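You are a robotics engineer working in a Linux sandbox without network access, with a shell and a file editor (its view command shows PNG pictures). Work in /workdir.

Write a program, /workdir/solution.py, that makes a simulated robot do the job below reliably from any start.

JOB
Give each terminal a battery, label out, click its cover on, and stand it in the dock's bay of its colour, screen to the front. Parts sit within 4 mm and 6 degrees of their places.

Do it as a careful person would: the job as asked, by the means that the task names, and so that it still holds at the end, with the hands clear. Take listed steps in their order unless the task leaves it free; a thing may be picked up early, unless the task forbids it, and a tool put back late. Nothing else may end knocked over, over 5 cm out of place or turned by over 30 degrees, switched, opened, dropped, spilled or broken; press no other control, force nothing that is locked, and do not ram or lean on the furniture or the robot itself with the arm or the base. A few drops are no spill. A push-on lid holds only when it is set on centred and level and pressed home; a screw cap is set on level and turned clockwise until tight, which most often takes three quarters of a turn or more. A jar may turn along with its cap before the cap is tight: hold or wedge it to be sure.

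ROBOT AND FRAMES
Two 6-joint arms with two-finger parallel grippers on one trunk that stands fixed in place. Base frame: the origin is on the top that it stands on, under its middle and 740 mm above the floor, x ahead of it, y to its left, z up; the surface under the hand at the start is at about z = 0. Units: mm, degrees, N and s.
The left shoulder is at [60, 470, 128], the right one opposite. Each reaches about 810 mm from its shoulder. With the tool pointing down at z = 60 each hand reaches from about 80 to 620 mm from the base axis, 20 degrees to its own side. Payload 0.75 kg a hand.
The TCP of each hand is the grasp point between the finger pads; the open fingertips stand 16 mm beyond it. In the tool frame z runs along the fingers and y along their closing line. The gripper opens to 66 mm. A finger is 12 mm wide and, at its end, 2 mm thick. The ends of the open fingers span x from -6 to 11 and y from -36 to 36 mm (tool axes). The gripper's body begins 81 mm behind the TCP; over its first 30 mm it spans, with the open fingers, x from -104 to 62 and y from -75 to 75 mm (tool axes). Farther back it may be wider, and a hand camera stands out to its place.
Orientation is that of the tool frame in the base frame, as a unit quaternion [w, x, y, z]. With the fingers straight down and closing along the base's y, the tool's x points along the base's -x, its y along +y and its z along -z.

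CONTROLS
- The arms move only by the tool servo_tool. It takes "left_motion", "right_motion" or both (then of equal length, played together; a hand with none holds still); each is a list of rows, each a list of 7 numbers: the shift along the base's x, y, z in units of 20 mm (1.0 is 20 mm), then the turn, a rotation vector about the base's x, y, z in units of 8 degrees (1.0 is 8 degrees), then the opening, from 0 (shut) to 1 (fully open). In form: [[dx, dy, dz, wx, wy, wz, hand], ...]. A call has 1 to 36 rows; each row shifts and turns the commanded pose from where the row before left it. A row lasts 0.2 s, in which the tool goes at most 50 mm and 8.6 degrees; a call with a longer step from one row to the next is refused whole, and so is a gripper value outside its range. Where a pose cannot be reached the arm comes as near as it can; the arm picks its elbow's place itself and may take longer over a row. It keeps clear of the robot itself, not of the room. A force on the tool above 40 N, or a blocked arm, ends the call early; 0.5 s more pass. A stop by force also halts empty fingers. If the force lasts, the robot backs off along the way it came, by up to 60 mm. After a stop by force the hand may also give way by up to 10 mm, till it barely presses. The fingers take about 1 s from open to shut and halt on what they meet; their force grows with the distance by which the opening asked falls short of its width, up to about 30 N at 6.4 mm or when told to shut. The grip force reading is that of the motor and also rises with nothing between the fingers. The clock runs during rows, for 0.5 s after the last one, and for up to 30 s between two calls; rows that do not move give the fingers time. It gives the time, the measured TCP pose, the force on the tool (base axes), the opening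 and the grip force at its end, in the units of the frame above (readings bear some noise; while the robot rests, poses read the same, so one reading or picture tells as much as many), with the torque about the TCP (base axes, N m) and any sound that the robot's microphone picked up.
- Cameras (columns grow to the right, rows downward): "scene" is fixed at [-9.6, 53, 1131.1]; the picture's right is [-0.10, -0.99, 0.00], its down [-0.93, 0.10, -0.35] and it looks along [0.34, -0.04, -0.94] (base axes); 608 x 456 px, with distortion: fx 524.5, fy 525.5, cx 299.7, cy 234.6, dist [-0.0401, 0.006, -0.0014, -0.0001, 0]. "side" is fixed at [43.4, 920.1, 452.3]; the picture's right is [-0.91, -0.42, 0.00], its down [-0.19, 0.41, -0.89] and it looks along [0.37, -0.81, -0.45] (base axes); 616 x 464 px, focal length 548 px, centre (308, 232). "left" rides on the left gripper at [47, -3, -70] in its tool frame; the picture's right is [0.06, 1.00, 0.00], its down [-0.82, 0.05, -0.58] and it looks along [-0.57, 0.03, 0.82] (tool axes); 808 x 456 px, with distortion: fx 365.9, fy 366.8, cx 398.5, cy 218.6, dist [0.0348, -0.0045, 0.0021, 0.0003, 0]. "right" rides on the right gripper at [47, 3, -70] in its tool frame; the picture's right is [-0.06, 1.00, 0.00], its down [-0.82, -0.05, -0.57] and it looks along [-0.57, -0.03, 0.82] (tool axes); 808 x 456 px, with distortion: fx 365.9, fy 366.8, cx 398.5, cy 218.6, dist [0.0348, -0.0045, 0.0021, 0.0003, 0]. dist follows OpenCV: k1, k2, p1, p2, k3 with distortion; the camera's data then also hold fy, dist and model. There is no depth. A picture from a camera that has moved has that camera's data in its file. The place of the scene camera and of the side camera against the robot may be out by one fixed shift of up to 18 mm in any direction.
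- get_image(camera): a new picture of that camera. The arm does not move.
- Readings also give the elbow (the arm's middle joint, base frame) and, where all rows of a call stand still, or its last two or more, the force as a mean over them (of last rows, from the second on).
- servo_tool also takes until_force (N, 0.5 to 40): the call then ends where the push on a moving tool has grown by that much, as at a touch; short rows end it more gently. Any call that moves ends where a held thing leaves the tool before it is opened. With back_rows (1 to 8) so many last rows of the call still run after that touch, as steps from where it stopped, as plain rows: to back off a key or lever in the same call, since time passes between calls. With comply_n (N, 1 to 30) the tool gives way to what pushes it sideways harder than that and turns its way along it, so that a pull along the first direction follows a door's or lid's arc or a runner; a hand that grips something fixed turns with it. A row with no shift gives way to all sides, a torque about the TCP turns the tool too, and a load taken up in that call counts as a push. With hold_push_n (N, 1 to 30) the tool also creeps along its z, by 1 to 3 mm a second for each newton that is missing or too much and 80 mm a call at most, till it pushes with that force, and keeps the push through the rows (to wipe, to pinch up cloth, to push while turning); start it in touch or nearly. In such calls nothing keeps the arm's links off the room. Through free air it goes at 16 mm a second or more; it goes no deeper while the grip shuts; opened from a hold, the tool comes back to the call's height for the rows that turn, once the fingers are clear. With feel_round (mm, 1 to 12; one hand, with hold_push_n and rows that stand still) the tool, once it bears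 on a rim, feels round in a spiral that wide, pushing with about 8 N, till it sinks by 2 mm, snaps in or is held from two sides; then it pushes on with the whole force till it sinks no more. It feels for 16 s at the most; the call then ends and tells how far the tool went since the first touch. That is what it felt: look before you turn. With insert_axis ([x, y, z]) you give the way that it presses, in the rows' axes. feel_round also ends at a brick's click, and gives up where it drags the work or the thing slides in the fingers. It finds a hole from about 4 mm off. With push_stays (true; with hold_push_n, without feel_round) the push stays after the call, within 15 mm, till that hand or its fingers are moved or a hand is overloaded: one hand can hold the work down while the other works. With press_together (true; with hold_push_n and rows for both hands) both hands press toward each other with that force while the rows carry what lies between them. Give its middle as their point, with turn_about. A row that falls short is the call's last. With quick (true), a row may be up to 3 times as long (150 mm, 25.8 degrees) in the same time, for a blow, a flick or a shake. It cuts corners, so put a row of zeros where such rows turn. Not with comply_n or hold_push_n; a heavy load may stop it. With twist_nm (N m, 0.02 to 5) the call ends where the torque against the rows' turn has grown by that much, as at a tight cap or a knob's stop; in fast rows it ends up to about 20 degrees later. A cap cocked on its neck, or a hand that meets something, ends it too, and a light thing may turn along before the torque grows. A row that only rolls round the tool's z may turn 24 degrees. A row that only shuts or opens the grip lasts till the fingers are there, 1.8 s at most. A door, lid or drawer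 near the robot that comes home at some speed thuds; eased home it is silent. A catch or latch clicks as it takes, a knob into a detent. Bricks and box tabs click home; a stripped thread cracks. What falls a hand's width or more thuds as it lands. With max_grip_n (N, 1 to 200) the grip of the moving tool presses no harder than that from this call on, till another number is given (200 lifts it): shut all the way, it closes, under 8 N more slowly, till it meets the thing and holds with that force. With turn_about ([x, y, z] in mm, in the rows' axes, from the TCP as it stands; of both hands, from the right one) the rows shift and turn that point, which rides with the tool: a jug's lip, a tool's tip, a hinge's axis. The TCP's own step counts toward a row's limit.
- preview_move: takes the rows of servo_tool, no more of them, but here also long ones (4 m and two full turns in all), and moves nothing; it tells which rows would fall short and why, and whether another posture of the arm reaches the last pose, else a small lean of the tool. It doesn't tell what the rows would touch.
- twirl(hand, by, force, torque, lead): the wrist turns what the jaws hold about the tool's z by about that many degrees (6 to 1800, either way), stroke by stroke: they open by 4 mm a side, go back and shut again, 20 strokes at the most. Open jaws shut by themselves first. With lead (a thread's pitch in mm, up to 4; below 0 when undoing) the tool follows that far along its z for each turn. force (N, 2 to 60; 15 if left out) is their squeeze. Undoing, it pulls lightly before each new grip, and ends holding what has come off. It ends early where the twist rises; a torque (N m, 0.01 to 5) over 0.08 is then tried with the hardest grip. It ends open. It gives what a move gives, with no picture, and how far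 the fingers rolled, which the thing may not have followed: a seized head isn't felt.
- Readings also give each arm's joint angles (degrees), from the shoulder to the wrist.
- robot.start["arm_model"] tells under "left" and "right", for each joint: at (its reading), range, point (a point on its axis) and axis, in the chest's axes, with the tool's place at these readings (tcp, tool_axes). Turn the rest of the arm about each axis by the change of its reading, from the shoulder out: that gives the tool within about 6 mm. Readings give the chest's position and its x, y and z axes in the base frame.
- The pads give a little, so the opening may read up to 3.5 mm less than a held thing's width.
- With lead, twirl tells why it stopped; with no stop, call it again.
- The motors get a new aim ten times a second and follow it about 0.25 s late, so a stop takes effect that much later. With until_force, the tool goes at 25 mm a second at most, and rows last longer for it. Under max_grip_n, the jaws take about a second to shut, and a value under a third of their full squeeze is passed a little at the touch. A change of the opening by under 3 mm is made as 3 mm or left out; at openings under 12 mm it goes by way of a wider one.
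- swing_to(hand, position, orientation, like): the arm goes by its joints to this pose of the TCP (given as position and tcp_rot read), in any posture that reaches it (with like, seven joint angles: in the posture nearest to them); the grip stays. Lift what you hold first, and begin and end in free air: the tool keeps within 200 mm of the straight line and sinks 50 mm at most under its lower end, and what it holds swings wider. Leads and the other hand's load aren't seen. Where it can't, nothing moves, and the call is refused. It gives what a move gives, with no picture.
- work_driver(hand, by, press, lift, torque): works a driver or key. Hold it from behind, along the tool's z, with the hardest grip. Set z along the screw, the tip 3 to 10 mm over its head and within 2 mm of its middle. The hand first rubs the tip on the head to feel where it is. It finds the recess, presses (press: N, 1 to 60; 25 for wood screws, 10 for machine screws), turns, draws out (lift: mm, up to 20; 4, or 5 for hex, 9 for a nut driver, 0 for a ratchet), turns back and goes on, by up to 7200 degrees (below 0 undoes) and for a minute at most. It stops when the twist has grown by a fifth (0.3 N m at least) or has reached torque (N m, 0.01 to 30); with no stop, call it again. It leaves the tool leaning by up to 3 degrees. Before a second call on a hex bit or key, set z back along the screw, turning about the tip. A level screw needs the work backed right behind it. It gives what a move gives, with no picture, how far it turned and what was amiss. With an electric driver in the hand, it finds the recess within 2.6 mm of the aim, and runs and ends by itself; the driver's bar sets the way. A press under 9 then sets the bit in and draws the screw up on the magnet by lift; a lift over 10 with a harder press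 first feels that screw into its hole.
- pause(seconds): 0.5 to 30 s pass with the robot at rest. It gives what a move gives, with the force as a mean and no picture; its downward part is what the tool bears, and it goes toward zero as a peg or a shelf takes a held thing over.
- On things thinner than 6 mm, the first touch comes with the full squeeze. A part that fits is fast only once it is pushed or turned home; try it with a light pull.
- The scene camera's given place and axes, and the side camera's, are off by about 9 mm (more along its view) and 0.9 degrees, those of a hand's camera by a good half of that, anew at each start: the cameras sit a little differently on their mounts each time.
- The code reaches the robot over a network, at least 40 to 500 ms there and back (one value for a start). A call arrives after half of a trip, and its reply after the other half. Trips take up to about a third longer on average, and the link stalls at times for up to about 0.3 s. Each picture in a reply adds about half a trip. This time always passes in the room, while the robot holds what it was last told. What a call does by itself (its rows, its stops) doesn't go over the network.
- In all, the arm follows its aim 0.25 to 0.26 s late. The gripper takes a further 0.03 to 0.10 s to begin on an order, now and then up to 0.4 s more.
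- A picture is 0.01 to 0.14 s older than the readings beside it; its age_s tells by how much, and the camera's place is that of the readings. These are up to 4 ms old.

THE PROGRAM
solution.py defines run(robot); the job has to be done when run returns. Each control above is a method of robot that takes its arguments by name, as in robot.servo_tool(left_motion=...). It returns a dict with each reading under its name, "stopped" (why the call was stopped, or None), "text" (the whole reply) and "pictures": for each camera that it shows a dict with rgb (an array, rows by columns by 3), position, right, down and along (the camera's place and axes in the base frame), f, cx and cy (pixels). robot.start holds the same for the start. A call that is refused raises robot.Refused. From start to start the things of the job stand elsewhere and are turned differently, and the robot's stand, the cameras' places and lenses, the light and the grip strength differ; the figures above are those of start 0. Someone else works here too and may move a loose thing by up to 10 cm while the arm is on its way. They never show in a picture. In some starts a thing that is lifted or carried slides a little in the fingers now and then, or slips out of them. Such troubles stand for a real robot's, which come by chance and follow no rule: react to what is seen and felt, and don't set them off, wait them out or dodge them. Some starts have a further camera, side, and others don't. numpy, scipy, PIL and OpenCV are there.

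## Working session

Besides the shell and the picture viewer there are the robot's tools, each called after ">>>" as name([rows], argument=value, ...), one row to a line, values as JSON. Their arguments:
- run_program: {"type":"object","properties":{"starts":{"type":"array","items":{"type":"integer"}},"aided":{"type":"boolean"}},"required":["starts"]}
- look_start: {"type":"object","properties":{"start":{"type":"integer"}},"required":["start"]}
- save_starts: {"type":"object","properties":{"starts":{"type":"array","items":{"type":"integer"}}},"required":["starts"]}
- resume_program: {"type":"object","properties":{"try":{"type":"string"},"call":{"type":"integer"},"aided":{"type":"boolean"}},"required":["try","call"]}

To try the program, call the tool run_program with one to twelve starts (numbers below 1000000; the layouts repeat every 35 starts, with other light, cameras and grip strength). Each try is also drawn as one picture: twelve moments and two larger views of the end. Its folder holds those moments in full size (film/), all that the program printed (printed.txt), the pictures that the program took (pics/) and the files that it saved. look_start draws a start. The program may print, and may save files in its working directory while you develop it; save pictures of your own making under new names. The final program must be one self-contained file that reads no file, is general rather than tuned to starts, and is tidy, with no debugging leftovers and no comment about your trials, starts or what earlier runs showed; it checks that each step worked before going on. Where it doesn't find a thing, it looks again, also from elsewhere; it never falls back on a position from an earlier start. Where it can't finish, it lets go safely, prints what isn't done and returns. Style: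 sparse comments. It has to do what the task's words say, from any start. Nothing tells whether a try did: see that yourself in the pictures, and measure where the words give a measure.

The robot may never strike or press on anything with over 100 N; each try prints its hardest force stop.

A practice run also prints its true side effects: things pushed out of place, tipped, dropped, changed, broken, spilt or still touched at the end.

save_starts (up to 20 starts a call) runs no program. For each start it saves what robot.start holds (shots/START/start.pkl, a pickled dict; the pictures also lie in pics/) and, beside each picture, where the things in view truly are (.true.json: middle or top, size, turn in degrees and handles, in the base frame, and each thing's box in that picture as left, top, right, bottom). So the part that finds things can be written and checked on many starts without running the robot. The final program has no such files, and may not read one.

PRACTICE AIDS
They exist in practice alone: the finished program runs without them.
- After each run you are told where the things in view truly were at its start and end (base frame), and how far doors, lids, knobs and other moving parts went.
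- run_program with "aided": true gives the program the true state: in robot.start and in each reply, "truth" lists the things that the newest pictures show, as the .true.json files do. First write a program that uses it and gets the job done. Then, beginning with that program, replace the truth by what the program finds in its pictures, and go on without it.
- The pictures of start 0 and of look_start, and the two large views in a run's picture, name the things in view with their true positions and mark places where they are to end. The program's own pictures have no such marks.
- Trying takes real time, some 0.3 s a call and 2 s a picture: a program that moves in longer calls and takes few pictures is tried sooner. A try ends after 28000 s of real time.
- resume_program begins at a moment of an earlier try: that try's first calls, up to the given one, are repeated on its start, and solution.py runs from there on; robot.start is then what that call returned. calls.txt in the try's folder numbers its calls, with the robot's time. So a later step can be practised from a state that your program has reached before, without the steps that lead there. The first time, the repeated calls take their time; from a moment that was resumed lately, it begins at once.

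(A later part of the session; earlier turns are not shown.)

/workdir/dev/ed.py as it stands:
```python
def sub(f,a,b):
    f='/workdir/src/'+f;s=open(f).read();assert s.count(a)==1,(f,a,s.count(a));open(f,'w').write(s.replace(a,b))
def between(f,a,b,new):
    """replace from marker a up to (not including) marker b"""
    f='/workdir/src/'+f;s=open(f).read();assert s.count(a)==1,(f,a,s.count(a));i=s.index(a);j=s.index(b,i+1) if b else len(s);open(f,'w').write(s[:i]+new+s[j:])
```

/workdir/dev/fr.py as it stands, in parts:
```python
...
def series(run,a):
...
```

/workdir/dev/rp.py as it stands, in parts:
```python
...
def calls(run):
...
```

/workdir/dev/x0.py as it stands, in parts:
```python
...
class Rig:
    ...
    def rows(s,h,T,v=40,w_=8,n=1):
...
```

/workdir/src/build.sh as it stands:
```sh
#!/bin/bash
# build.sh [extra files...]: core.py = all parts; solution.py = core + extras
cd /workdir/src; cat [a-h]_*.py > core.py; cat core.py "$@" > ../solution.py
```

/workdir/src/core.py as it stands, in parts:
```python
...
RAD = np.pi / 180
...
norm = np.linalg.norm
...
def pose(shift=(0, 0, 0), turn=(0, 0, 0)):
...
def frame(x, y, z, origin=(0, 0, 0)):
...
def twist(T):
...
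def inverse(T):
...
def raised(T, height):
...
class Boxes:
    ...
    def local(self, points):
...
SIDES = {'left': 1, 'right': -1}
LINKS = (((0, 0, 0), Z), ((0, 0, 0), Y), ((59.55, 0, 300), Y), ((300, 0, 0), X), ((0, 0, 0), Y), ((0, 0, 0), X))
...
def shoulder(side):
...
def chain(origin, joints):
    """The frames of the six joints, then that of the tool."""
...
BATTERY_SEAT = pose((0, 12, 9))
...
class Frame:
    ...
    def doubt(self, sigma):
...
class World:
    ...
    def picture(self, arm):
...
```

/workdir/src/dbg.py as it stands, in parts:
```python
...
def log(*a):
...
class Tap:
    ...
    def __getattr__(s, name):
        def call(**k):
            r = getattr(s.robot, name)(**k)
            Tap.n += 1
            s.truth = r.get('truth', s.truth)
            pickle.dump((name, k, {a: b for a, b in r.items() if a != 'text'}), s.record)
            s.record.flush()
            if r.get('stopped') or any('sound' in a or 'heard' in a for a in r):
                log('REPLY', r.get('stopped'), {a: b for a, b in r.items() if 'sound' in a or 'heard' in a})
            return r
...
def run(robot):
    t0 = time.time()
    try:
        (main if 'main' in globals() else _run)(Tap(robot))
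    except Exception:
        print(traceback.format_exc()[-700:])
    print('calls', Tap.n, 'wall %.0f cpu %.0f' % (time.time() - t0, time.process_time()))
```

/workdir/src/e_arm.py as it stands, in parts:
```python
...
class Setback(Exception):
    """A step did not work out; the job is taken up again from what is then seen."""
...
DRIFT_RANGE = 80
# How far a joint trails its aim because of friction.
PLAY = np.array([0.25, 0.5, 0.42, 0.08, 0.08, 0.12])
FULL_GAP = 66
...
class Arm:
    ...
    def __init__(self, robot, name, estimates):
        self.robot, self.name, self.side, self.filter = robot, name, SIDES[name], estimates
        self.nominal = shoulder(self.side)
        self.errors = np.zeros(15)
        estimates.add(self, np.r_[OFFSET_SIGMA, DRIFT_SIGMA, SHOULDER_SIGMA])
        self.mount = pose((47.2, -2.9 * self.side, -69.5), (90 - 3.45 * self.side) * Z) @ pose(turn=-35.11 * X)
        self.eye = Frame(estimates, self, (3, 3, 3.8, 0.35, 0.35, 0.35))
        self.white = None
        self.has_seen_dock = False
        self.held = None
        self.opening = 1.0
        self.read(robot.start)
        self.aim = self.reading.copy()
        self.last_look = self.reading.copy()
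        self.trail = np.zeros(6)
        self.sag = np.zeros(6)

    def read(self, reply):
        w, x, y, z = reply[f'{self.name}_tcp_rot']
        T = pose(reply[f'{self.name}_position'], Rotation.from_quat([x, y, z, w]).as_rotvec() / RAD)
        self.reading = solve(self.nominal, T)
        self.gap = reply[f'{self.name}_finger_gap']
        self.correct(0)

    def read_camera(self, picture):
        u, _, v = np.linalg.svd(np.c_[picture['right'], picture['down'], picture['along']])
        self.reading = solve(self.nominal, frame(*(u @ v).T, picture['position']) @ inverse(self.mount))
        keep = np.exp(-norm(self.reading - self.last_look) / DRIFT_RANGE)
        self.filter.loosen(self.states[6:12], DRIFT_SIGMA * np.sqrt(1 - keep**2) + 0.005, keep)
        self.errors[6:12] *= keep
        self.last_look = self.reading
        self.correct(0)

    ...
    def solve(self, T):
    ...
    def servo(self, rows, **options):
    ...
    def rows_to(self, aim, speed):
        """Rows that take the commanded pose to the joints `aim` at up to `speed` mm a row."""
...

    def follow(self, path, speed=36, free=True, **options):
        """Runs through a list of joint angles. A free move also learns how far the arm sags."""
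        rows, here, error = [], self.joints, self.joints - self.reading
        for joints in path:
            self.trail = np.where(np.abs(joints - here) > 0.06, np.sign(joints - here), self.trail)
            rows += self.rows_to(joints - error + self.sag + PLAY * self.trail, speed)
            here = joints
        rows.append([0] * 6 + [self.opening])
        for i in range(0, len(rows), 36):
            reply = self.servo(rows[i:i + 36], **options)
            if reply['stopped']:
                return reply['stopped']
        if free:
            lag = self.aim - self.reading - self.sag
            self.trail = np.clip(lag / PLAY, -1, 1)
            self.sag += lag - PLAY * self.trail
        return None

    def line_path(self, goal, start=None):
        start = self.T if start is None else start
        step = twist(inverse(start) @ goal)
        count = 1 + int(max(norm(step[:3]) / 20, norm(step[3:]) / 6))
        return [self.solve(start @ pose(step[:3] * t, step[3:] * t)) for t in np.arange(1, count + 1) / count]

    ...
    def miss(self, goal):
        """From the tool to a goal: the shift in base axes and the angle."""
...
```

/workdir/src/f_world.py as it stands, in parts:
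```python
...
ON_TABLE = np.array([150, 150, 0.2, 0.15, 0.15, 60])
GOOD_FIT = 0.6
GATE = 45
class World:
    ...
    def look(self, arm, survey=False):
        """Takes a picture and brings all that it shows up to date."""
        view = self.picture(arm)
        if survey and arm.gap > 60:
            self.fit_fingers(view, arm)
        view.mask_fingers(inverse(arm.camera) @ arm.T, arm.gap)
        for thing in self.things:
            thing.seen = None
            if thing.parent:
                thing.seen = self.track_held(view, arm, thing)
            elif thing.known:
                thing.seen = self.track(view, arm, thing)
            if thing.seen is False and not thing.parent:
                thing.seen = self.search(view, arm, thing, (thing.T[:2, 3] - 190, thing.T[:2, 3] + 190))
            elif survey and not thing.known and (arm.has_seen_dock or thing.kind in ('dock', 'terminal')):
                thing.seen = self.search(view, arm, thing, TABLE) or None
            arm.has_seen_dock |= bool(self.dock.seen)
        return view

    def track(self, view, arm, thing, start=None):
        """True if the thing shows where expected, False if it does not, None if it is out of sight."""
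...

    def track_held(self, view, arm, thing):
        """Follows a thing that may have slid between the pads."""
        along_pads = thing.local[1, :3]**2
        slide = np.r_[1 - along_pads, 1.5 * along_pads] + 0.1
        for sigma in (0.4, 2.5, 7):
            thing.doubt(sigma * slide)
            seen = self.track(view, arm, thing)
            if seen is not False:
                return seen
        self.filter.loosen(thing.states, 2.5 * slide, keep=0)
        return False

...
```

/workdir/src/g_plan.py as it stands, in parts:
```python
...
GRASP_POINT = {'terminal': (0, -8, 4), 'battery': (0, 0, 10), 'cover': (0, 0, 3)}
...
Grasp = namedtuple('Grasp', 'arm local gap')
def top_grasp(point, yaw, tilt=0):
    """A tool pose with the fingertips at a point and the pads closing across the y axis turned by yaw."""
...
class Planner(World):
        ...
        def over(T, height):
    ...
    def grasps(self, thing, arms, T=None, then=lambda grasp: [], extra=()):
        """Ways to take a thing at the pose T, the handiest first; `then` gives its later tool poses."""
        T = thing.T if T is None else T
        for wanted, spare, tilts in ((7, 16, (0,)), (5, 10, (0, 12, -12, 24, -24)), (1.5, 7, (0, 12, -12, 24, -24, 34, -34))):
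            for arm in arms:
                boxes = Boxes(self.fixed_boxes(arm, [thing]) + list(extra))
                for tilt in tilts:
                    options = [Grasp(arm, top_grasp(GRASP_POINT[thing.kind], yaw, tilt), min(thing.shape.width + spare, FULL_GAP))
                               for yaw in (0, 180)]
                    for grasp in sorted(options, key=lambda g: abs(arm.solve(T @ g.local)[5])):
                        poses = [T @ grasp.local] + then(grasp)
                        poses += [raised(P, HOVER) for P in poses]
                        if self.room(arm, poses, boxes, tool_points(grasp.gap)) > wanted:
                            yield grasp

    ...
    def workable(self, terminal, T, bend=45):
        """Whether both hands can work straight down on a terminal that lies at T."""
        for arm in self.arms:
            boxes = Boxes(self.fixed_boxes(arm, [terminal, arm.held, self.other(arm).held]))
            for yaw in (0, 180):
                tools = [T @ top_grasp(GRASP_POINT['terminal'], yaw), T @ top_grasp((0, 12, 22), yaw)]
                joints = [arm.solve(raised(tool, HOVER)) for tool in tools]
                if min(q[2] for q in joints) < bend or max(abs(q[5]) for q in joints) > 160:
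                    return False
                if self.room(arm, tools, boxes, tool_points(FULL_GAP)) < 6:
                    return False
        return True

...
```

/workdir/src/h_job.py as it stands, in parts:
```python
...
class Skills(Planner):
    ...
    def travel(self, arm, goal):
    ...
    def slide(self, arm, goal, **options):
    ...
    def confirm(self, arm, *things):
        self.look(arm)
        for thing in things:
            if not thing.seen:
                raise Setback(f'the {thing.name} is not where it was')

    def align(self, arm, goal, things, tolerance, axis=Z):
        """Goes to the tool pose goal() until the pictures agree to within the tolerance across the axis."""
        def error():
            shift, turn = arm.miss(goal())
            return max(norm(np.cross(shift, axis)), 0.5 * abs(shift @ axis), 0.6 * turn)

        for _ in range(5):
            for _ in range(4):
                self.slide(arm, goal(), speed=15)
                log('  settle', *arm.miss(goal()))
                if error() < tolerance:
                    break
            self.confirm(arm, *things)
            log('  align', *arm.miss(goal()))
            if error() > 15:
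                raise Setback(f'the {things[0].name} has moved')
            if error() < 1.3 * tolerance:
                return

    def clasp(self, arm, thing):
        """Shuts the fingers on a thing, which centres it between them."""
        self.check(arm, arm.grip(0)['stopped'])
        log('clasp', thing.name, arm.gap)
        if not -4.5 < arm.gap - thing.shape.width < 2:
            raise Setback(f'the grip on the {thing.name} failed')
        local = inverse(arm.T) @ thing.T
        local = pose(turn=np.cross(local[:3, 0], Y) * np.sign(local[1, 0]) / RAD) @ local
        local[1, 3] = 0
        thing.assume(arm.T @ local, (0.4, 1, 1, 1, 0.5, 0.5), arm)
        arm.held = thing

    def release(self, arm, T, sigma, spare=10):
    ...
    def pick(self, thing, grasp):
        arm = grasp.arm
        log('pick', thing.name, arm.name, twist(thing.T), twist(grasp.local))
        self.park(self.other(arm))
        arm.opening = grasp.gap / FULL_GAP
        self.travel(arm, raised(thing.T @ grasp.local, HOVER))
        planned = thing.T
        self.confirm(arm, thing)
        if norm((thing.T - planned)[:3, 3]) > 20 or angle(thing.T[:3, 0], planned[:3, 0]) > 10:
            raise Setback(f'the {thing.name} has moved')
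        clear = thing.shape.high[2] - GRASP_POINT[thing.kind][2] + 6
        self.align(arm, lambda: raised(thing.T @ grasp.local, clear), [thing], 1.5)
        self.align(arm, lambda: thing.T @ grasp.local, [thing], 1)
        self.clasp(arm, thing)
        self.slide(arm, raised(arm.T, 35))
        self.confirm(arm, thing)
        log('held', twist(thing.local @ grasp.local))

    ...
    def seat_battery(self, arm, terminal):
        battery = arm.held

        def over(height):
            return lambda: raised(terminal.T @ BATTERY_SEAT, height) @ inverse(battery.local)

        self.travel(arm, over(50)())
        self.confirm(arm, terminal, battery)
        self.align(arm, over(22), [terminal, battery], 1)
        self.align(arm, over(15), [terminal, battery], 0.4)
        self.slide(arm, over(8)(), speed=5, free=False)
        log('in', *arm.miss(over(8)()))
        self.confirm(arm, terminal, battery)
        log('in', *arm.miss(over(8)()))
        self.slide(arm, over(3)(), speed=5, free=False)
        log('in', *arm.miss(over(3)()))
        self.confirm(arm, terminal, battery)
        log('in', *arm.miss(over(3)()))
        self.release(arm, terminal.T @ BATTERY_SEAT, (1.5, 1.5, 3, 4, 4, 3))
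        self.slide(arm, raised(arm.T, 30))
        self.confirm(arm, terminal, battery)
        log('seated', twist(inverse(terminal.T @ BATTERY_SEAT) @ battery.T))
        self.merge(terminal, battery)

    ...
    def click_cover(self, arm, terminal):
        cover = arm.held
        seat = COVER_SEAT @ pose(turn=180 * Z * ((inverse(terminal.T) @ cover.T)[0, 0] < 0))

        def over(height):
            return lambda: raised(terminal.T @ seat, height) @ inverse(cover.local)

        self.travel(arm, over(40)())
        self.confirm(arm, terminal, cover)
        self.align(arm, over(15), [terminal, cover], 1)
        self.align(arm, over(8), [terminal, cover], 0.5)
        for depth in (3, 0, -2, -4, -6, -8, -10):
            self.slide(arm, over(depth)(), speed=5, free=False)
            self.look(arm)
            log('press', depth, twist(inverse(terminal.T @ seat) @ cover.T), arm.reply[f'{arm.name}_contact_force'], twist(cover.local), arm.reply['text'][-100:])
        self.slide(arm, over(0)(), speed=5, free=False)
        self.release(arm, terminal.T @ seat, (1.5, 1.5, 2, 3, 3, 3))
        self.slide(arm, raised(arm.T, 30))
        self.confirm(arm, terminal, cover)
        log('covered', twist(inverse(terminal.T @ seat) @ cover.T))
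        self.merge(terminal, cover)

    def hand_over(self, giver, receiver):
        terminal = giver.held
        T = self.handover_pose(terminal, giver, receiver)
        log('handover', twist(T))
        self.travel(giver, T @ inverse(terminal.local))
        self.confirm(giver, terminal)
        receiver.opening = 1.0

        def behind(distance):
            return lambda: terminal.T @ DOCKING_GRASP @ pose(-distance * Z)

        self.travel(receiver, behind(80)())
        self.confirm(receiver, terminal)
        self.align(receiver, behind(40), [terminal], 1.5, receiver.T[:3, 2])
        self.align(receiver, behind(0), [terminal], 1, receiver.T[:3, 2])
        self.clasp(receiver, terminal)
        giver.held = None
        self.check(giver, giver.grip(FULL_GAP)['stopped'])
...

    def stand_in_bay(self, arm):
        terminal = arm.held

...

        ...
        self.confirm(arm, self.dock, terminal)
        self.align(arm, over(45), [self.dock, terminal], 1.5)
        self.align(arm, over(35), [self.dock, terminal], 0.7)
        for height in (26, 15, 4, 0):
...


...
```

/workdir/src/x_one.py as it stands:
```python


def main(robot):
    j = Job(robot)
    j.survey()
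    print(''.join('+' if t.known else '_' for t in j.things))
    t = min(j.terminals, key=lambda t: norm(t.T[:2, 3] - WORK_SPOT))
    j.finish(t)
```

```bash
cd /workdir; ./py tmp/t3.py
```

```text
70
side [-0.04  0.99 -0.38 -0.58 -0.06  0.58] [0.07 0.14 0.17 0.12 0.14 0.16] [0.68 0.69 0.8 ]
dith2 [ 0.03  0.29 -0.59 -0.34 -0.47  0.56] [0.1  0.09 0.12 0.06 0.19 0.1 ] [0.86 0.61 0.81]
dith1 [-0.04  0.2  -0.42 -0.23 -0.75  0.43] [0.07 0.17 0.23 0.05 0.19 0.1 ] [0.55 1.02 1.15]
0 [0.08 0.23] rms 0.071
1 [0.52 0.78] rms 0.080
2 [-0.95  0.38] rms 0.217
3 [-0.44  0.06] rms 0.096
4 [0.12 0.04] rms 0.228
5 [0.29 0.12] rms 0.078
[[ 1.47 -2.23  1.25 -0.12  0.02  1.6  -1.77  1.58 -2.18  0.15  2.38  0.04 -1.58  0.88  0.75  0.02 -0.16 -0.61 -0.7  -0.26 -0.65  1.07 -0.61  1.73]
 [ 0.47 -0.5  -0.06  0.    0.05  1.14 -0.26  0.04 -0.75 -0.04  1.25  0.07  0.03 -0.06  0.12  0.05 -0.04  0.05 -0.   -0.34 -0.55 -0.09 -0.04  0.75]
 [ 1.45 -0.28  1.03  0.9   0.87  1.34 -0.17  1.37 -0.06  0.13  1.26  1.23 -0.38  0.55  1.18  1.15  1.03  0.37 -0.33 -0.25 -0.35  0.81  0.24  1.22]]
[[ 1.01  0.37 -1.4   1.94 -1.72  1.6  -1.08  0.79 -0.67 -0.72  0.55  0.27  0.52 -0.09 -1.39  1.75 -1.25  0.7   0.63  0.07 -1.68  0.33  0.53 -1.02]
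 [ 0.78  0.02 -0.57  0.81 -0.8   0.95 -0.45  0.28 -0.02 -0.98  0.31  0.1  -0.03  0.35 -0.82  1.13 -0.35 -0.07  0.22  0.12 -1.27  0.06  0.22  0.  ]
 [-1.07 -0.73 -1.56 -0.43 -1.35 -0.71 -1.34 -0.83 -1.48 -1.22 -0.98 -0.81 -0.26 -0.71 -1.28 -0.65 -1.55 -0.79 -0.38 -0.42 -0.83 -0.56 -0.26 -1.28]]
[[ 0.    0.02 -0.08  0.01 -0.06  0.02 -0.14  0.26 -0.26  0.03  0.13 -0.   -0.04 -0.17  0.35 -0.2  -0.01  0.11  0.05 -0.23  0.13  0.09  0.01 -0.17]
 [-0.36  0.48 -0.49  0.24  0.06 -0.05 -0.05 -0.02 -0.18  0.34 -0.12  0.08  0.44 -0.53  0.44 -0.32 -0.13  0.1   0.56 -0.29  0.23 -0.31  0.15 -0.55]
 [ 0.55  0.09  0.5   0.27  0.14  0.21  0.12  0.4   0.32  0.01  0.26  0.18 -0.29  0.08 -0.01  0.1   0.22  0.23 -0.28 -0.22 -0.32  0.08 -0.06  0.31]]
```

```bash
cd /workdir; cat > tmp/t4.py <<'E'
from fr import *
np.set_printoptions(precision=2,suppress=True,linewidth=200)
for run in ['010_start0','010_start1','010_start7','010_start22','011_start0','011_start7']:
  for a in SIDES:
    S=series(run,a);rows=[]
    for p,s in zip(S,S[1:]):
        path=np.vstack([p['aim'],s['path']]);T=s.get('cam',s['T']);q=s.get('qc',s['q'])
        # direction of the last 2 degrees of travel
        sg=np.zeros(6)
        for j in range(6):
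            d=path[-1,j]-path[::-1,j];k=np.flatnonzero(np.abs(d)>2)
            if len(k) and np.all(d[:k[0]]*np.sign(d[k[0]])>-0.05): sg[j]=np.sign(d[k[0]])
        F=chain(shoulder(SIDES[a]),q);r=np.hypot(*(F[3][:2,3]-F[0][:2,3]))/500
        rows.append((sg,s['aim']-q,r,q[2]))
    sg,lag,r,el=map(np.array,zip(*rows));o=[]
    for j in range(3):
        m=(sg[:,j]!=0)&(el>45)
        A=np.c_[np.ones(m.sum()),sg[m,j],r[m]-.7,sg[m,j]*(r[m]-.7)];x=np.linalg.lstsq(A,lag[m,j],rcond=None)[0];o.append(f'{x} {(A@x-lag[m,j]).std():.2f} n{m.sum()}')
    print(run,a[0],*o)
E
./py tmp/t4.py
```

```text
010_start0 l [-0.54  0.54  0.24  1.3 ] 0.52 n10 [-1.08  1.05 -3.21  3.29] 0.31 n8 [1.43 1.06 2.8  3.16] 0.36 n8
010_start0 r [ 0.73  0.35 -0.16  2.31] 0.49 n10 [-1.13  1.23 -1.7   5.74] 0.38 n9 [ 2.71  1.72  3.21 10.24] 0.26 n8
010_start1 l [-0.55  0.39 -0.06  1.98] 0.44 n10 [-1.    1.2  -4.18  4.1 ] 0.34 n8 [1.56 1.29 3.05 4.92] 0.39 n8
010_start1 r [0.7  0.52 0.54 2.  ] 0.53 n10 [-1.36  1.27 -4.19  5.2 ] 0.26 n8 [1.87 1.45 3.33 6.63] 0.30 n8
010_start7 l [-0.62  0.37 -0.52  1.01] 0.33 n10 [-0.89  0.94 -3.14  2.34] 0.30 n9 [1.32 0.95 2.63 2.56] 0.20 n8
010_start7 r [0.69 0.37 0.49 2.11] 0.50 n10 [-1.18  1.24 -3.19  4.61] 0.48 n9 [2.21 1.56 2.99 8.02] 0.36 n8
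010_start22 l [-0.52  0.34  0.24  1.39] 0.55 n11 [-0.85  1.   -3.12  2.82] 0.44 n9 [1.28 0.93 0.54 3.46] 0.56 n9
010_start22 r [0.8  0.32 0.61 0.18] 0.44 n10 [-0.93  1.11 -3.21  3.33] 0.39 n9 [1.83 1.24 2.35 4.84] 0.34 n8
011_start0 l [-0.3   0.43  2.69 -1.07] 0.12 n10 [-0.5   0.51 -0.19  1.9 ] 0.41 n15 [ 0.34  0.06 -3.62  0.06] 0.55 n14
011_start0 r [ 0.63  0.31 -2.24  0.56] 0.18 n10 [-0.79  0.71 -1.84  1.89] 0.44 n10 [ 1.63  0.41 -1.77 -0.71] 0.65 n13
011_start7 l [-0.45  0.07  1.56 -1.26] 0.19 n9 [-0.04  0.55  0.21  0.55] 0.50 n14 [ 0.09  0.14 -4.36 -0.15] 0.54 n14
011_start7 r [ 0.43  0.23 -1.42 -0.64] 0.16 n11 [-0.26  0.37  0.63  0.04] 0.79 n15 [ 0.79  0.04 -2.21 -0.95] 1.43 n16
```

```bash
cd /workdir; ./py - <<'E'
from ed import *
sub('e_arm.py',"""# How far a joint trails its aim because of friction.
PLAY = np.array([0.25, 0.5, 0.42, 0.08, 0.08, 0.12])""","""# How far a joint trails its aim because of friction, and how much it scatters.
PLAY = np.array([0.25, 0.7, 0.38, 0.06, 0.05, 0.13])
SCATTER = np.array([0.07, 0.1, 0.17, 0.1, 0.17, 0.1])""")
sub('e_arm.py',"""        self.opening = 1.0
        self.read(robot.start)
""","""        self.opening = 1.0
        self.bias = np.zeros(3)
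        self.read(robot.start)
""")
sub('e_arm.py',"""        T = pose(reply[f'{self.name}_position'], Rotation.from_quat([x, y, z, w]).as_rotvec() / RAD)
""","""        self.reported = reply[f'{self.name}_position']
        T = pose(self.reported + self.bias, Rotation.from_quat([x, y, z, w]).as_rotvec() / RAD)
""")
sub('e_arm.py',"""        self.reading = solve(self.nominal, frame(*(u @ v).T, picture['position']) @ inverse(self.mount))
""","""        T = frame(*(u @ v).T, picture['position']) @ inverse(self.mount)
        self.bias += 0.2 * np.clip(T[:3, 3] - self.reported - self.bias, -1, 1)
        self.reading = solve(self.nominal, T)
""")
between('e_arm.py',"    def follow(self","    def line_path",'''    def follow(self, path, speed=36, free=True, **options):
        """Runs through a list of joint angles. A free move also learns how far the arm sags."""
        rows, here, error, run = [], self.joints, self.joints - self.reading, 0
        for joints in path:
            step = joints - here
            self.trail = np.where(np.abs(step) > SCATTER, np.sign(step), self.trail)
            run = np.maximum(run * self.trail, 0) * self.trail + step
            rows += self.rows_to(joints - error + self.sag + PLAY * self.trail, speed)
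            here = joints
        rows.append([0] * 6 + [self.opening])
        for i in range(0, len(rows), 36):
            reply = self.servo(rows[i:i + 36], **options)
            if reply['stopped']:
                return reply['stopped']
        if free:
            lag = self.aim - self.reading - self.sag
            self.trail = np.where(run * self.trail > 1.5, self.trail, np.clip(lag / PLAY, -1, 1))
            surprise = lag - PLAY * self.trail
            self.sag += surprise - 0.5 * np.clip(surprise, -SCATTER, SCATTER)
        return None

''')
between('h_job.py',"    def align(","    def clasp",'''    def align(self, arm, goal, things, tolerance, axis=Z):
        """Goes to the tool pose goal() until a picture agrees to within the tolerance across the axis."""
        for attempt in range(10):
            self.slide(arm, goal(), speed=15)
            self.confirm(arm, *things)
            shift, turn = arm.miss(goal())
            error = max(norm(np.cross(shift, axis)), 0.4 * abs(shift @ axis), 0.6 * turn)
            log('  align', shift, '%.1f' % turn)
            if error > 20:
                raise Setback(f'the {things[0].name} has moved')
            if error < tolerance + 0.1 * attempt:
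                return
        raise Setback(f'the {arm.name} arm does not settle')

''')
sub('h_job.py',"""clear), [thing], 1.5)
        self.align(arm, lambda: thing.T @ grasp.local, [thing], 1)""","""clear), [thing], 2)
        self.align(arm, lambda: thing.T @ grasp.local, [thing], 1.5)""")
sub('h_job.py',"""        self.travel(arm, over(50)())
        self.confirm(arm, terminal, battery)
        self.align(arm, over(22), [terminal, battery], 1)
        self.align(arm, over(15), [terminal, battery], 0.4)
""","""        self.travel(arm, over(45)())
        self.align(arm, over(24), [terminal, battery], 3)
        self.align(arm, over(15), [terminal, battery], 0.7)
""")
sub('h_job.py',"""        self.travel(arm, over(40)())
        self.confirm(arm, terminal, cover)
        self.align(arm, over(15), [terminal, cover], 1)
        self.align(arm, over(8), [terminal, cover], 0.5)
""","""        self.travel(arm, over(40)())
        self.align(arm, over(17), [terminal, cover], 3)
        self.align(arm, over(9), [terminal, cover], 0.8)
""")
sub('h_job.py',"((inverse(terminal.T) @ cover.T)[0, 0] < 0))","(cover.local[0, 1] < 0))")
sub('h_job.py',"self.align(arm, over(45), [self.dock, terminal], 1.5)\n        self.align(arm, over(35), [self.dock, terminal], 0.7)","self.align(arm, over(47), [self.dock, terminal], 3)\n        self.align(arm, over(36), [self.dock, terminal], 1)")
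sub('h_job.py',"[terminal], 1.5, receiver.T[:3, 2])","[terminal], 2, receiver.T[:3, 2])")
sub('h_job.py',"[terminal], 1, receiver.T[:3, 2])","[terminal], 1.5, receiver.T[:3, 2])")
between('g_plan.py',"                    options = [Grasp(arm","                        poses = [T @","""                    for yaw in (180, 0):
                        grasp = Grasp(arm, top_grasp(GRASP_POINT[thing.kind], yaw, tilt), min(thing.shape.width + spare, FULL_GAP))
""")
sub('g_plan.py',"            for yaw in (0, 180):\n                tools","            for yaw in (180,):\n                tools")
sub('dbg.py',"print(traceback.format_exc()[-700:])","log(traceback.format_exc()); print(traceback.format_exc().strip().split('\\n')[-1])")
E
src/build.sh dbg.py x_one.py
```

```text
(no output)
```

>>> run_program(starts=[0,1,7])

```text
start 0: the program ran to its end; ended at 94 s after 70 calls; force stops 0; side effects: none; picture: runs/014_start0/film.png
truly, at the start (base frame, mm): red terminal middle [371.0, 238.0, 11.0], turned 103.0 degrees; battery pack middle [509.0, -364.0, 9.0], turned -123.0 degrees; yellow terminal middle [257.0, 470.0, 11.0], turned -127.0 degrees; battery pack middle [411.0, -68.0, 9.0], turned -12.0 degrees; green terminal middle [309.0, 86.0, 11.0], turned 90.0 degrees; battery pack middle [235.0, -196.0, 9.0], turned 98.0 degrees; blue terminal middle [368.0, 333.0, 11.0], turned 88.0 degrees; battery pack middle [237.0, -296.0, 9.0], turned -116.0 degrees; battery cover middle [308.0, -65.0, 6.0], turned -15.0 degrees; battery cover middle [384.0, -209.0, 6.0], turned -73.0 degrees; battery cover middle [390.0, -364.0, 6.0], turned 37.0 degrees; battery cover middle [359.0, -505.0, 6.0], turned 178.0 degrees; terminal leaflet middle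 [614.0, 317.0, 133.0], turned -84.0 degrees
truly, at the end (base frame, mm): red terminal middle [371.0, 238.0, 11.0], turned 103.0 degrees; battery pack middle [509.0, -364.0, 9.0], turned -123.0 degrees; yellow terminal middle [257.0, 470.0, 11.0], turned -127.0 degrees; battery pack middle [210.0, -12.0, 18.0], turned 121.0 degrees; green terminal middle [221.0, -5.0, 11.0], turned 121.0 degrees; battery pack middle [235.0, -196.0, 9.0], turned 98.0 degrees; blue terminal middle [368.0, 333.0, 11.0], turned 88.0 degrees; battery pack middle [237.0, -296.0, 9.0], turned -116.0 degrees; battery cover middle [308.0, -65.0, 6.0], turned -15.0 degrees; battery cover middle [384.0, -209.0, 6.0], turned -73.0 degrees; battery cover middle [390.0, -364.0, 6.0], turned 37.0 degrees; battery cover middle [359.0, -505.0, 6.0], turned 178.0 degrees; terminal leaflet middle [614.0, 317.0, 133.0], turned -84.0 degrees
+++++++++++++
<run_path>.Setback: the green terminal is not where it was
calls 70 wall 162 cpu 12

start 1: the program ran to its end; ended at 86 s after 56 calls; force stops 0; side effects: none; picture: runs/014_start1/film.png
truly, at the start (base frame, mm): red terminal middle [338.0, 243.0, 11.0], turned 93.0 degrees; battery pack middle [356.0, 86.0, 9.0], turned 83.0 degrees; yellow terminal middle [349.0, 487.0, 11.0], turned -79.0 degrees; battery pack middle [247.0, -460.0, 9.0], turned -42.0 degrees; green terminal middle [238.0, 51.0, 11.0], turned 90.0 degrees; battery pack middle [230.0, -363.0, 9.0], turned 78.0 degrees; blue terminal middle [369.0, 333.0, 11.0], turned 86.0 degrees; battery pack middle [124.0, -106.0, 9.0], turned 80.0 degrees; battery cover middle [334.0, -74.0, 6.0], turned 180.0 degrees; battery cover middle [321.0, -162.0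, 6.0], turned -116.0 degrees; battery cover middle [351.0, -292.0, 6.0], turned -122.0 degrees; battery cover middle [497.0, -478.0, 6.0], turned 31.0 degrees; terminal leaflet middle [639.0, 316.0, 133.0], turned -90.0 degrees
truly, at the end (base frame, mm): red terminal middle [338.0, 243.0, 11.0], turned 93.0 degrees; battery pack middle [225.0, 56.0, 18.0], turned 89.0 degrees; yellow terminal middle [349.0, 487.0, 11.0], turned -79.0 degrees; battery pack middle [247.0, -460.0, 9.0], turned -42.0 degrees; green terminal middle [237.0, 56.0, 11.0], turned 89.0 degrees; battery pack middle [230.0, -363.0, 9.0], turned 78.0 degrees; blue terminal middle [369.0, 333.0, 11.0], turned 86.0 degrees; battery pack middle [124.0, -106.0, 9.0], turned 80.0 degrees; battery cover middle [334.0, -74.0, 6.0], turned 180.0 degrees; battery cover middle [321.0, -162.0, 6.0], turned -116.0 degrees; battery cover middle [351.0, -292.0, 6.0], turned -122.0 degrees; battery cover middle [497.0, -478.0, 6.0], turned 31.0 degrees
+++++++++++++
<run_path>.Setback: the green terminal is not where it was
calls 56 wall 148 cpu 11

start 7: the program ran to its end; ended at 100 s after 70 calls; force stops 0; side effects: none; picture: runs/014_start7/film.png
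truly, at the start (base frame, mm): red terminal middle [358.0, 285.0, 11.0], turned 95.0 degrees; battery pack middle [492.0, -340.0, 9.0], turned 161.0 degrees; yellow terminal middle [346.0, 534.0, 11.0], turned 145.0 degrees; battery pack middle [155.0, -218.0, 9.0], turned 28.0 degrees; green terminal middle [247.0, 151.0, 11.0], turned 115.0 degrees; battery pack middle [359.0, 36.0, 9.0], turned -44.0 degrees; blue terminal middle [398.0, 383.0, 11.0], turned 102.0 degrees; battery pack middle [295.0, -375.0, 9.0], turned 170.0 degrees; battery cover middle [321.0, -55.0, 6.0], turned 100.0 degrees; battery cover middle [497.0, -238.0, 6.0], turned -97.0 degrees; battery cover middle [389.0, -243.0, 6.0], turned 90.0 degrees; battery cover middle [373.0, -377.0, 6.0], turned -96.0 degrees; terminal leaflet middle [629.0, 408.0, 133.0], turned -90.0 degrees
truly, at the end (base frame, mm): red terminal middle [358.0, 285.0, 11.0], turned 95.0 degrees; battery pack middle [492.0, -340.0, 9.0], turned 161.0 degrees; yellow terminal middle [346.0, 534.0, 11.0], turned 145.0 degrees; battery pack middle [155.0, -218.0, 9.0], turned 28.0 degrees; green terminal middle [224.0, -9.0, 11.0], turned 120.0 degrees; battery pack middle [214.0, -16.0, 18.0], turned 120.0 degrees; blue terminal middle [398.0, 383.0, 11.0], turned 102.0 degrees; battery pack middle [295.0, -375.0, 9.0], turned 170.0 degrees; battery cover middle [321.0, -55.0, 6.0], turned 100.0 degrees; battery cover middle [497.0, -238.0, 6.0], turned -97.0 degrees; battery cover middle [389.0, -243.0, 6.0], turned 90.0 degrees; battery cover middle [373.0, -377.0, 6.0], turned -96.0 degrees; terminal leaflet middle [629.0, 408.0, 133.0], turned -90.0 degrees
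+++++++++++++
<run_path>.Setback: the green terminal is not where it was
calls 70 wall 171 cpu 11
```

```bash
cd /workdir; for s in 0 1 7; do grep -v "look\|^ \|^$" runs/014_start$s/log.txt | cut -c1-110 | tail -22; done; python3 tmp/mont.py tmp/m.png 2 0.8 runs/014_start0/0070.jpg runs/014_start1/0056.jpg runs/014_start7/0070.jpg runs/014_start7/0067.jpg
```

```text
31   align [-0.6 -1.2  1.7] 0.4
33   align [ 0.3 -0.3  0.8] 0.3
34 clasp green terminal 55.4
36 held [-0.6 -0.  -0.9 -0.2 -0.1  0.1]
36 put green terminal [230. -10.   0.   0.   0. 120.]
40   align [-3.3  0.1  0.3] 0.8
42   align [-1.8 -1.9  1.9] 0.7
46 pick battery right [417.4 -72.7   0.    0.    0.  -12.9] [ -0.   -3.   26.  127.3 127.3   0. ]
51   align [-2.1  0.5 -0.4] 0.6
53   align [-0.3  1.6  4.5] 0.4
55   align [ 1.   0.4 -0.1] 0.1
56 clasp battery 35.1
58 held [ 0.9 -0.  -0.6 -0.1  0.6  0.1]
61   align [-0.2  1.2  0.1] 0.5
63   align [-0.1 -0.1 -1.7] 0.6
64 in [0.7 1.8 3.7] 0.5565098819532511
65 in [1.  1.4 3.5] 0.5671878103169274
66 in [ 0.8  1.4 -0.2] 0.4482825458082006
67 in [ 0.6  1.1 -0.4] 0.49085280531866743
70 SETBACK the green terminal is not where it was
70 Traceback (most recent call last):
<run_path>.Setback: the green terminal is not where it was
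28 pick battery left [361.8  85.9  -0.   -0.    0.   83. ] [ -0.   -3.   26.  127.3 127.3   0. ]
33   align [ 0.7 -4.2  3.3] 0.6
35   align [-1.5 -1.2  1.4] 0.2
37   align [ 0.1 -0.8  0.3] 0.1
38 clasp battery 35.0
40 held [-0.6  0.  -0.6 -0.   0.7 -0.1]
43   align [-0.7 -1.8  0.4] 0.5
45   align [-0.9  0.3 -0.6] 0.3
47   align [ 0.8 -0.3  0.9] 0.4
49   align [0.6 0.1 1.1] 0.3
50 in [ 0.6 -0.  -0.3] 0.3582889664091253
51 in [ 0.5  0.1 -0.2] 0.40617596881222423
52 in [ 0.2 -0.3  0.3] 0.289761771793778
53 in [ 0.5 -0.2  0.2] 0.4124729021630526
56 SETBACK the green terminal is not where it was
56 Traceback (most recent call last):
<run_path>.Setback: the green terminal is not where it was
31   align [-0.1 -0.8  0.7] 0.2
33   align [-0.4 -0.6  0.9] 0.1
34 clasp green terminal 55.5
36 held [ 0.8  0.  -1.2 -0.1  0.2 -0.1]
36 put green terminal [230. -10.   0.   0.   0. 120.]
40   align [-1.3 -2.1  1.4] 0.5
44 pick battery right [363.9  40.8  -0.    0.    0.1 -43.8] [  -0.    -6.3   26.1 -121.  -121.   -12.7]
49   align [0.8 2.1 1.7] 0.4
51   align [0.1 0.9 1.1] 0.2
53   align [-0.1 -1.1 -4.9] 0.7
55   align [ 0.  -0.5 -0.8] 0.1
56 clasp battery 35.0
58 held [-0.8 -0.   0.8 -0.  -0.1  0.1]
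61   align [-0.1  1.5  0.9] 0.4
63   align [-0.6 -0.1 -0.8] 0.3
64 in [-0.2  0.5  0. ] 0.2916230127903668
65 in [-0.3  0.4  0.2] 0.24501086014622617
66 in [-0.2  0.3  1.2] 0.325980735803036
67 in [-0.2  0.2  1.1] 0.3445850147106876
70 SETBACK the green terminal is not where it was
70 Traceback (most recent call last):
<run_path>.Setback: the green terminal is not where it was
```

View /workdir/tmp/m.png

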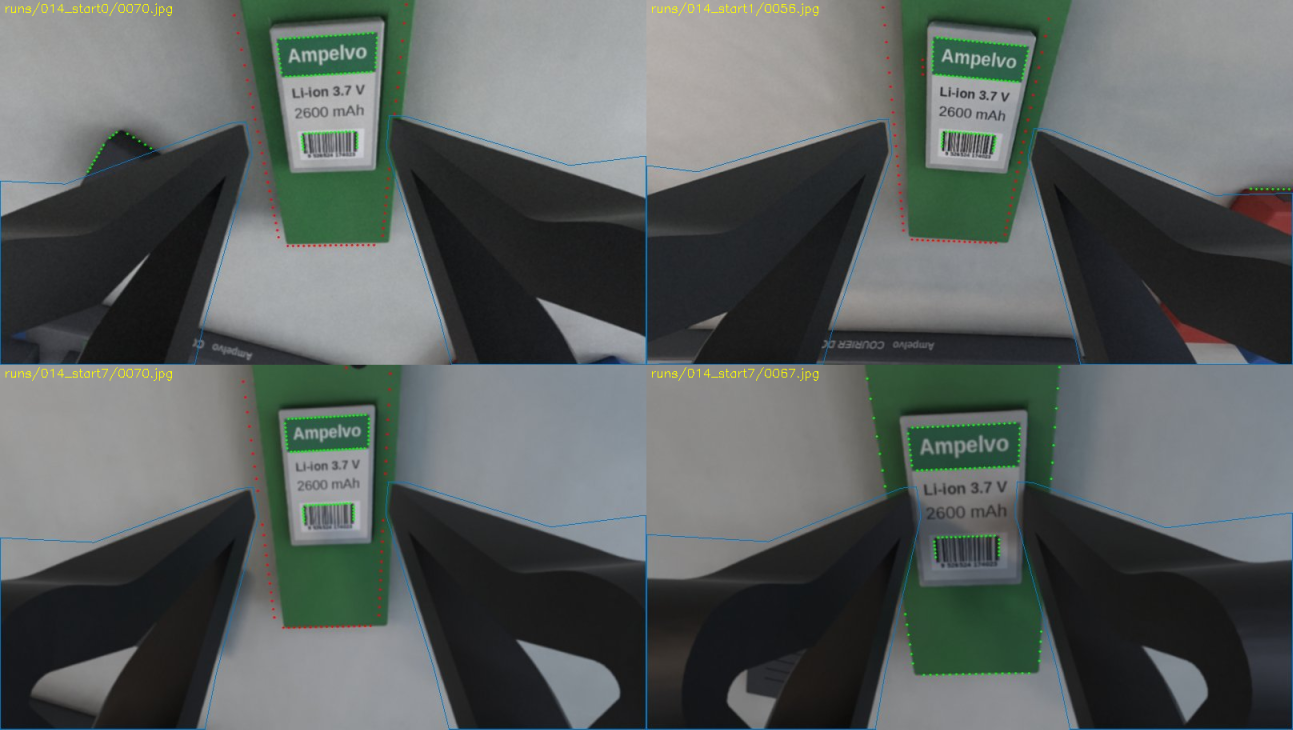

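```bash
cd /workdir; cat > tmp/t4.py <<'E'
from fr import *
np.set_printoptions(precision=2,suppress=True,linewidth=200)
for run,a,lo in [('014_start0','right',47),('014_start7','right',45)]:
    S=series(run,a)
    for p,s in zip(S,S[1:]):
        q=s.get('qc',s['q']);q0=p.get('qc',p['q'])
        if s['n']>=lo: print(s['n'],'daim',(s['aim']-p['aim'])[:3],'dq',(q-q0)[:3],'lag',(s['aim']-q)[:3],'el %.0f'%q[2],s['f'],len(s['path']))
E
./py tmp/t4.py
```

```text
48 daim [ 27.89  60.26 -48.07] dq [ 28.98  60.   -46.55] lag [-0.41 -0.02 -0.05] el 58 [-9.6, -11.8, -0.9] 18
50 daim [-2.12  1.08  4.48] dq [-1.77  1.32  2.9 ] lag [-0.76 -0.27  1.53] el 61 [0.8, 2.0, 3.7] 4
52 daim [ 0.03 -1.45  0.63] dq [-0.02 -0.17  1.29] lag [-0.71 -1.55  0.86] el 62 [11.0, 14.0, -1.5] 2
54 daim [0.49 1.99 1.25] dq [0.09 0.22 1.44] lag [-0.31  0.22  0.67] el 64 [2.1, 0.7, 3.4] 3
56 daim [0. 0. 0.] dq [ 0.01 -0.17  0.43] lag [-0.32  0.4   0.25] el 64 [-4.3, -6.3, 3.5] 2
57 daim [ 0.04 -3.46 -3.3 ] dq [ 0.03 -0.95 -3.78] lag [-0.31 -2.11  0.73] el 60 [1.2, 0.4, -5.3] 4
59 daim [ 22.53 -10.13  16.06] dq [ 21.83 -13.65  17.84] lag [ 0.38  1.41 -1.05] el 78 [0.2, 1.0, 3.2] 23
60 daim [0.67 3.07 0.02] dq [0.58 3.01 0.51] lag [ 0.47  1.46 -1.54] el 79 [-0.2, -3.5, 0.5] 3
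62 daim [0.15 0.99 0.1 ] dq [0.06 0.69 0.29] lag [ 0.56  1.76 -1.73] el 79 [1.6, 1.4, 3.0] 2
64 daim [0.11 0.8  1.16] dq [0.16 1.1  0.63] lag [ 0.51  1.46 -1.2 ] el 80 [1.8, 1.3, 2.9] 4
66 daim [0.01 0.39 0.39] dq [-0.04  0.11  0.05] lag [ 0.56  1.75 -0.86] el 80 [2.1, 3.0, 9.3] 3
68 daim [0. 0. 0.] dq [ 0.04 -0.21  0.36] lag [ 0.52  1.95 -1.22] el 80 [2.0, 1.5, 9.6] 2
69 daim [-0.02 -3.49 -3.3 ] dq [ 0.17 -1.35 -2.69] lag [ 0.33 -0.19 -1.83] el 77 [1.4, 0.8, -5.5] 4
46 daim [ 40.85  64.47 -53.99] dq [ 41.73  65.36 -54.74] lag [-0.29 -1.13  1.88] el 51 [-5.6, -9.2, -0.6] 29
48 daim [-1.61 -1.83  7.29] dq [-1.19 -0.4   6.8 ] lag [-0.71 -2.56  2.36] el 58 [8.2, 15.9, -2.5] 3
50 daim [ 0.01  1.48 -1.2 ] dq [-0.01 -0.06  0.05] lag [-0.69 -1.02  1.12] el 58 [-4.6, -9.1, -1.6] 2
52 daim [-0.02  0.87  1.65] dq [0.01 0.38 0.91] lag [-0.72 -0.53  1.86] el 59 [0.1, 1.7, 3.4] 3
54 daim [-0.    0.33 -0.62] dq [-0.03  0.6  -0.37] lag [-0.69 -0.8   1.61] el 59 [-9.4, -13.0, 1.2] 2
56 daim [0. 0. 0.] dq [-0.09  0.02 -0.03] lag [-0.6  -0.81  1.63] el 59 [-0.4, 1.4, 1.2] 2
57 daim [ 0.02 -3.2  -3.59] dq [ 0.04 -1.16 -3.91] lag [-0.62 -2.86  1.95] el 55 [-0.4, 1.0, -5.9] 4
59 daim [ 7.24 -7.09 11.62] dq [  6.26 -10.93  14.45] lag [ 0.37  0.99 -0.88] el 69 [1.4, 0.8, 2.9] 32
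60 daim [ 0.48  3.54 -2.14] dq [ 0.53  3.36 -1.03] lag [ 0.32  1.17 -1.99] el 68 [-3.4, -8.4, -0.7] 3
62 daim [0.1  0.54 1.31] dq [0.09 0.44 0.6 ] lag [ 0.33  1.27 -1.28] el 69 [0.7, 1.4, 2.4] 2
64 daim [0.06 0.4  0.78] dq [0.01 0.31 1.02] lag [ 0.39  1.36 -1.53] el 70 [2.0, 1.1, 2.9] 3
66 daim [0.03 0.27 0.49] dq [0.02 0.66 0.02] lag [ 0.39  0.98 -1.06] el 70 [-2.0, -4.2, 2.1] 3
68 daim [0. 0. 0.] dq [-0.09 -0.03  0.08] lag [ 0.48  1.01 -1.14] el 70 [2.0, 2.6, 4.2] 2
69 daim [-0.08 -3.04 -3.53] dq [ 0.14 -1.36 -3.39] lag [ 0.25 -0.67 -1.29] el 67 [0.6, -0.4, -5.6] 4
```

```bash
cd /workdir; cat > tmp/t4.py <<'E'
from fr import *
np.set_printoptions(precision=2,suppress=True,linewidth=200)
run='013_start0';L=calls(run)
S=[s for s in series(run,'right') if 'cam' in s];tau=[];lag=[]
for s in S:
    r=L[s['n']][2];F=chain(shoulder(-1),s['qc']);f=np.array(r['right_contact_force']);m=np.array(r['right_torque'])
    tau.append([(T[:3,:3]@ax)@(np.cross((F[-1]-T)[:3,3]/1000,f)+m) for T,(_,ax) in zip(F,LINKS)]);lag.append(s['aim']-s['qc'])
tau=np.array(tau);lag=np.array(lag)
for j in range(6):
    A=np.c_[np.ones(len(tau)),tau[:,j]];x=np.linalg.lstsq(A,lag[:,j],rcond=None)[0];print(j,x,'res %.3f'%(A@x-lag[:,j]).std(),'lag sd %.2f'%lag[:,j].std(),'tau',tau[:,j].min().round(2),tau[:,j].max().round(2))
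print(tau[:25,1]);print(tau[:25,2]);print(tau[25:40,1:3].T)
print(L[-2][2].keys())
E
./py tmp/t4.py
```

```text
0 [ 0.04 -0.13] res 0.162 lag sd 0.17 tau -0.79 0.52
1 [ 0.53 -0.28] res 0.374 lag sd 0.49 tau -2.02 2.69
2 [-0.62 -0.13] res 0.304 lag sd 0.36 tau -3.04 3.3
3 [-0.4  -0.51] res 0.138 lag sd 0.15 tau -0.28 0.26
4 [-0.23  0.03] res 0.397 lag sd 0.40 tau -2.0 2.02
5 [ 0.45 -0.42] res 0.170 lag sd 0.17 tau -0.14 0.15
[ 1.03 -1.48  0.59  0.77 -1.58  1.24 -1.56  1.99 -1.45  1.88  2.18 -0.01 -0.72  1.17 -0.12  0.73 -1.3   1.07  0.24  1.02  0.22  2.69 -1.11 -1.15  0.93]
[ 1.81 -1.1  -2.05  2.36 -1.81  3.3  -1.24  0.55 -1.47  0.17  2.09  1.44 -0.09 -1.04 -1.2   2.77 -1.58  2.98 -1.11 -0.23 -2.28  1.84 -1.92 -2.64  2.82]
[[-1.53 -0.76 -1.34  0.03 -2.02 -0.12 -1.68 -1.45 -1.92 -1.74 -1.49 -1.39 -1.64 -0.44 -1.58]
 [-0.44  0.77 -0.77  1.51 -1.46  1.14 -1.24 -1.23 -1.25 -1.24 -0.83 -0.97 -1.07  0.9  -1.19]]
dict_keys(['stopped', 'time_s', 'left_position', 'left_tcp_rot', 'left_contact_force', 'left_torque', 'left_finger_gap', 'left_grip_force', 'left_joint angles', 'left_elbow', 'right_position', 'right_tcp_rot', 'right_contact_force', 'right_torque', 'right_finger_gap', 'right_grip_force', 'right_joint angles', 'right_elbow', "right joints allow a turn about the tool's z of", 'chest position', 'chest axes', 'pictures'])
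```

```bash
cd /workdir; ./py - <<'E'
from ed import *
sub('f_world.py',"""                thing.seen = self.track(view, arm, thing)
            if thing.seen""","""                thing.seen = self.track_loose(view, arm, thing)
            if thing.seen""")
sub('f_world.py',"    def track_held(",'''    def track_loose(self, view, arm, thing):
        """Follows a thing that may have been nudged."""
        seen = self.track(view, arm, thing)
        if seen is False and thing is not self.dock:
            before = self.filter.P.copy()
            thing.doubt(NUDGE)
            if self.track(view, arm, thing):
                return True
            self.filter.P = before
        return seen

    def track_held(''')
sub('f_world.py',"GOOD_FIT =","NUDGE = np.array([4, 4, 0, 0, 0, 3])\nGOOD_FIT =")
between('h_job.py',"        self.slide(arm, over(8)(), speed=5","        self.release(arm, terminal.T @ BATTERY_SEAT","""        self.slide(arm, over(5.5)(), speed=4, free=False)
        terminal.doubt(0.3 * NUDGE)
        self.confirm(arm, terminal, battery)
        log('in', *arm.miss(over(5.5)()))
""")
sub('h_job.py',"""        self.slide(arm, raised(arm.T, 30))
        self.confirm(arm, terminal, battery)""","""        self.slide(arm, raised(arm.T, 20))
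        terminal.doubt(NUDGE)
        self.confirm(arm, terminal, battery)""")
sub('h_job.py',"""        self.slide(arm, raised(arm.T, 30))
        self.confirm(arm, terminal, cover)""","""        self.slide(arm, raised(arm.T, 20))
        terminal.doubt(NUDGE)
        self.confirm(arm, terminal, cover)""")
sub('h_job.py',"""            self.look(arm)
            log('press', depth, twist(inverse(terminal.T @ seat) @ cover.T), arm.reply[f'{arm.name}_contact_force'], twist(cover.local), arm.reply['text'][-100:])""","""            terminal.doubt(0.3 * NUDGE)
            self.look(arm)
            log('press', depth, twist(inverse(terminal.T @ seat) @ cover.T), arm.reply[f'{arm.name}_contact_force'], twist(cover.local)[:3])""")
sub('dbg.py',"""            if r.get('stopped') or any('sound' in a or 'heard' in a for a in r):
                log('REPLY', r.get('stopped'), {a: b for a, b in r.items() if 'sound' in a or 'heard' in a})""","""            odd = {a: b for a, b in r.items() if not a.startswith(('left', 'right', 'chest', 'time_s', 'pictures', 'truth', 'text', 'stopped'))}
            if r.get('stopped') or odd:
                log('REPLY', r.get('stopped'), odd)""")
sub('dbg.py',"{a: b for a, b in r.items() if a != 'text'}), s.record)","r), s.record)")
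E
src/build.sh dbg.py x_one.py
```

```text
(no output)
```

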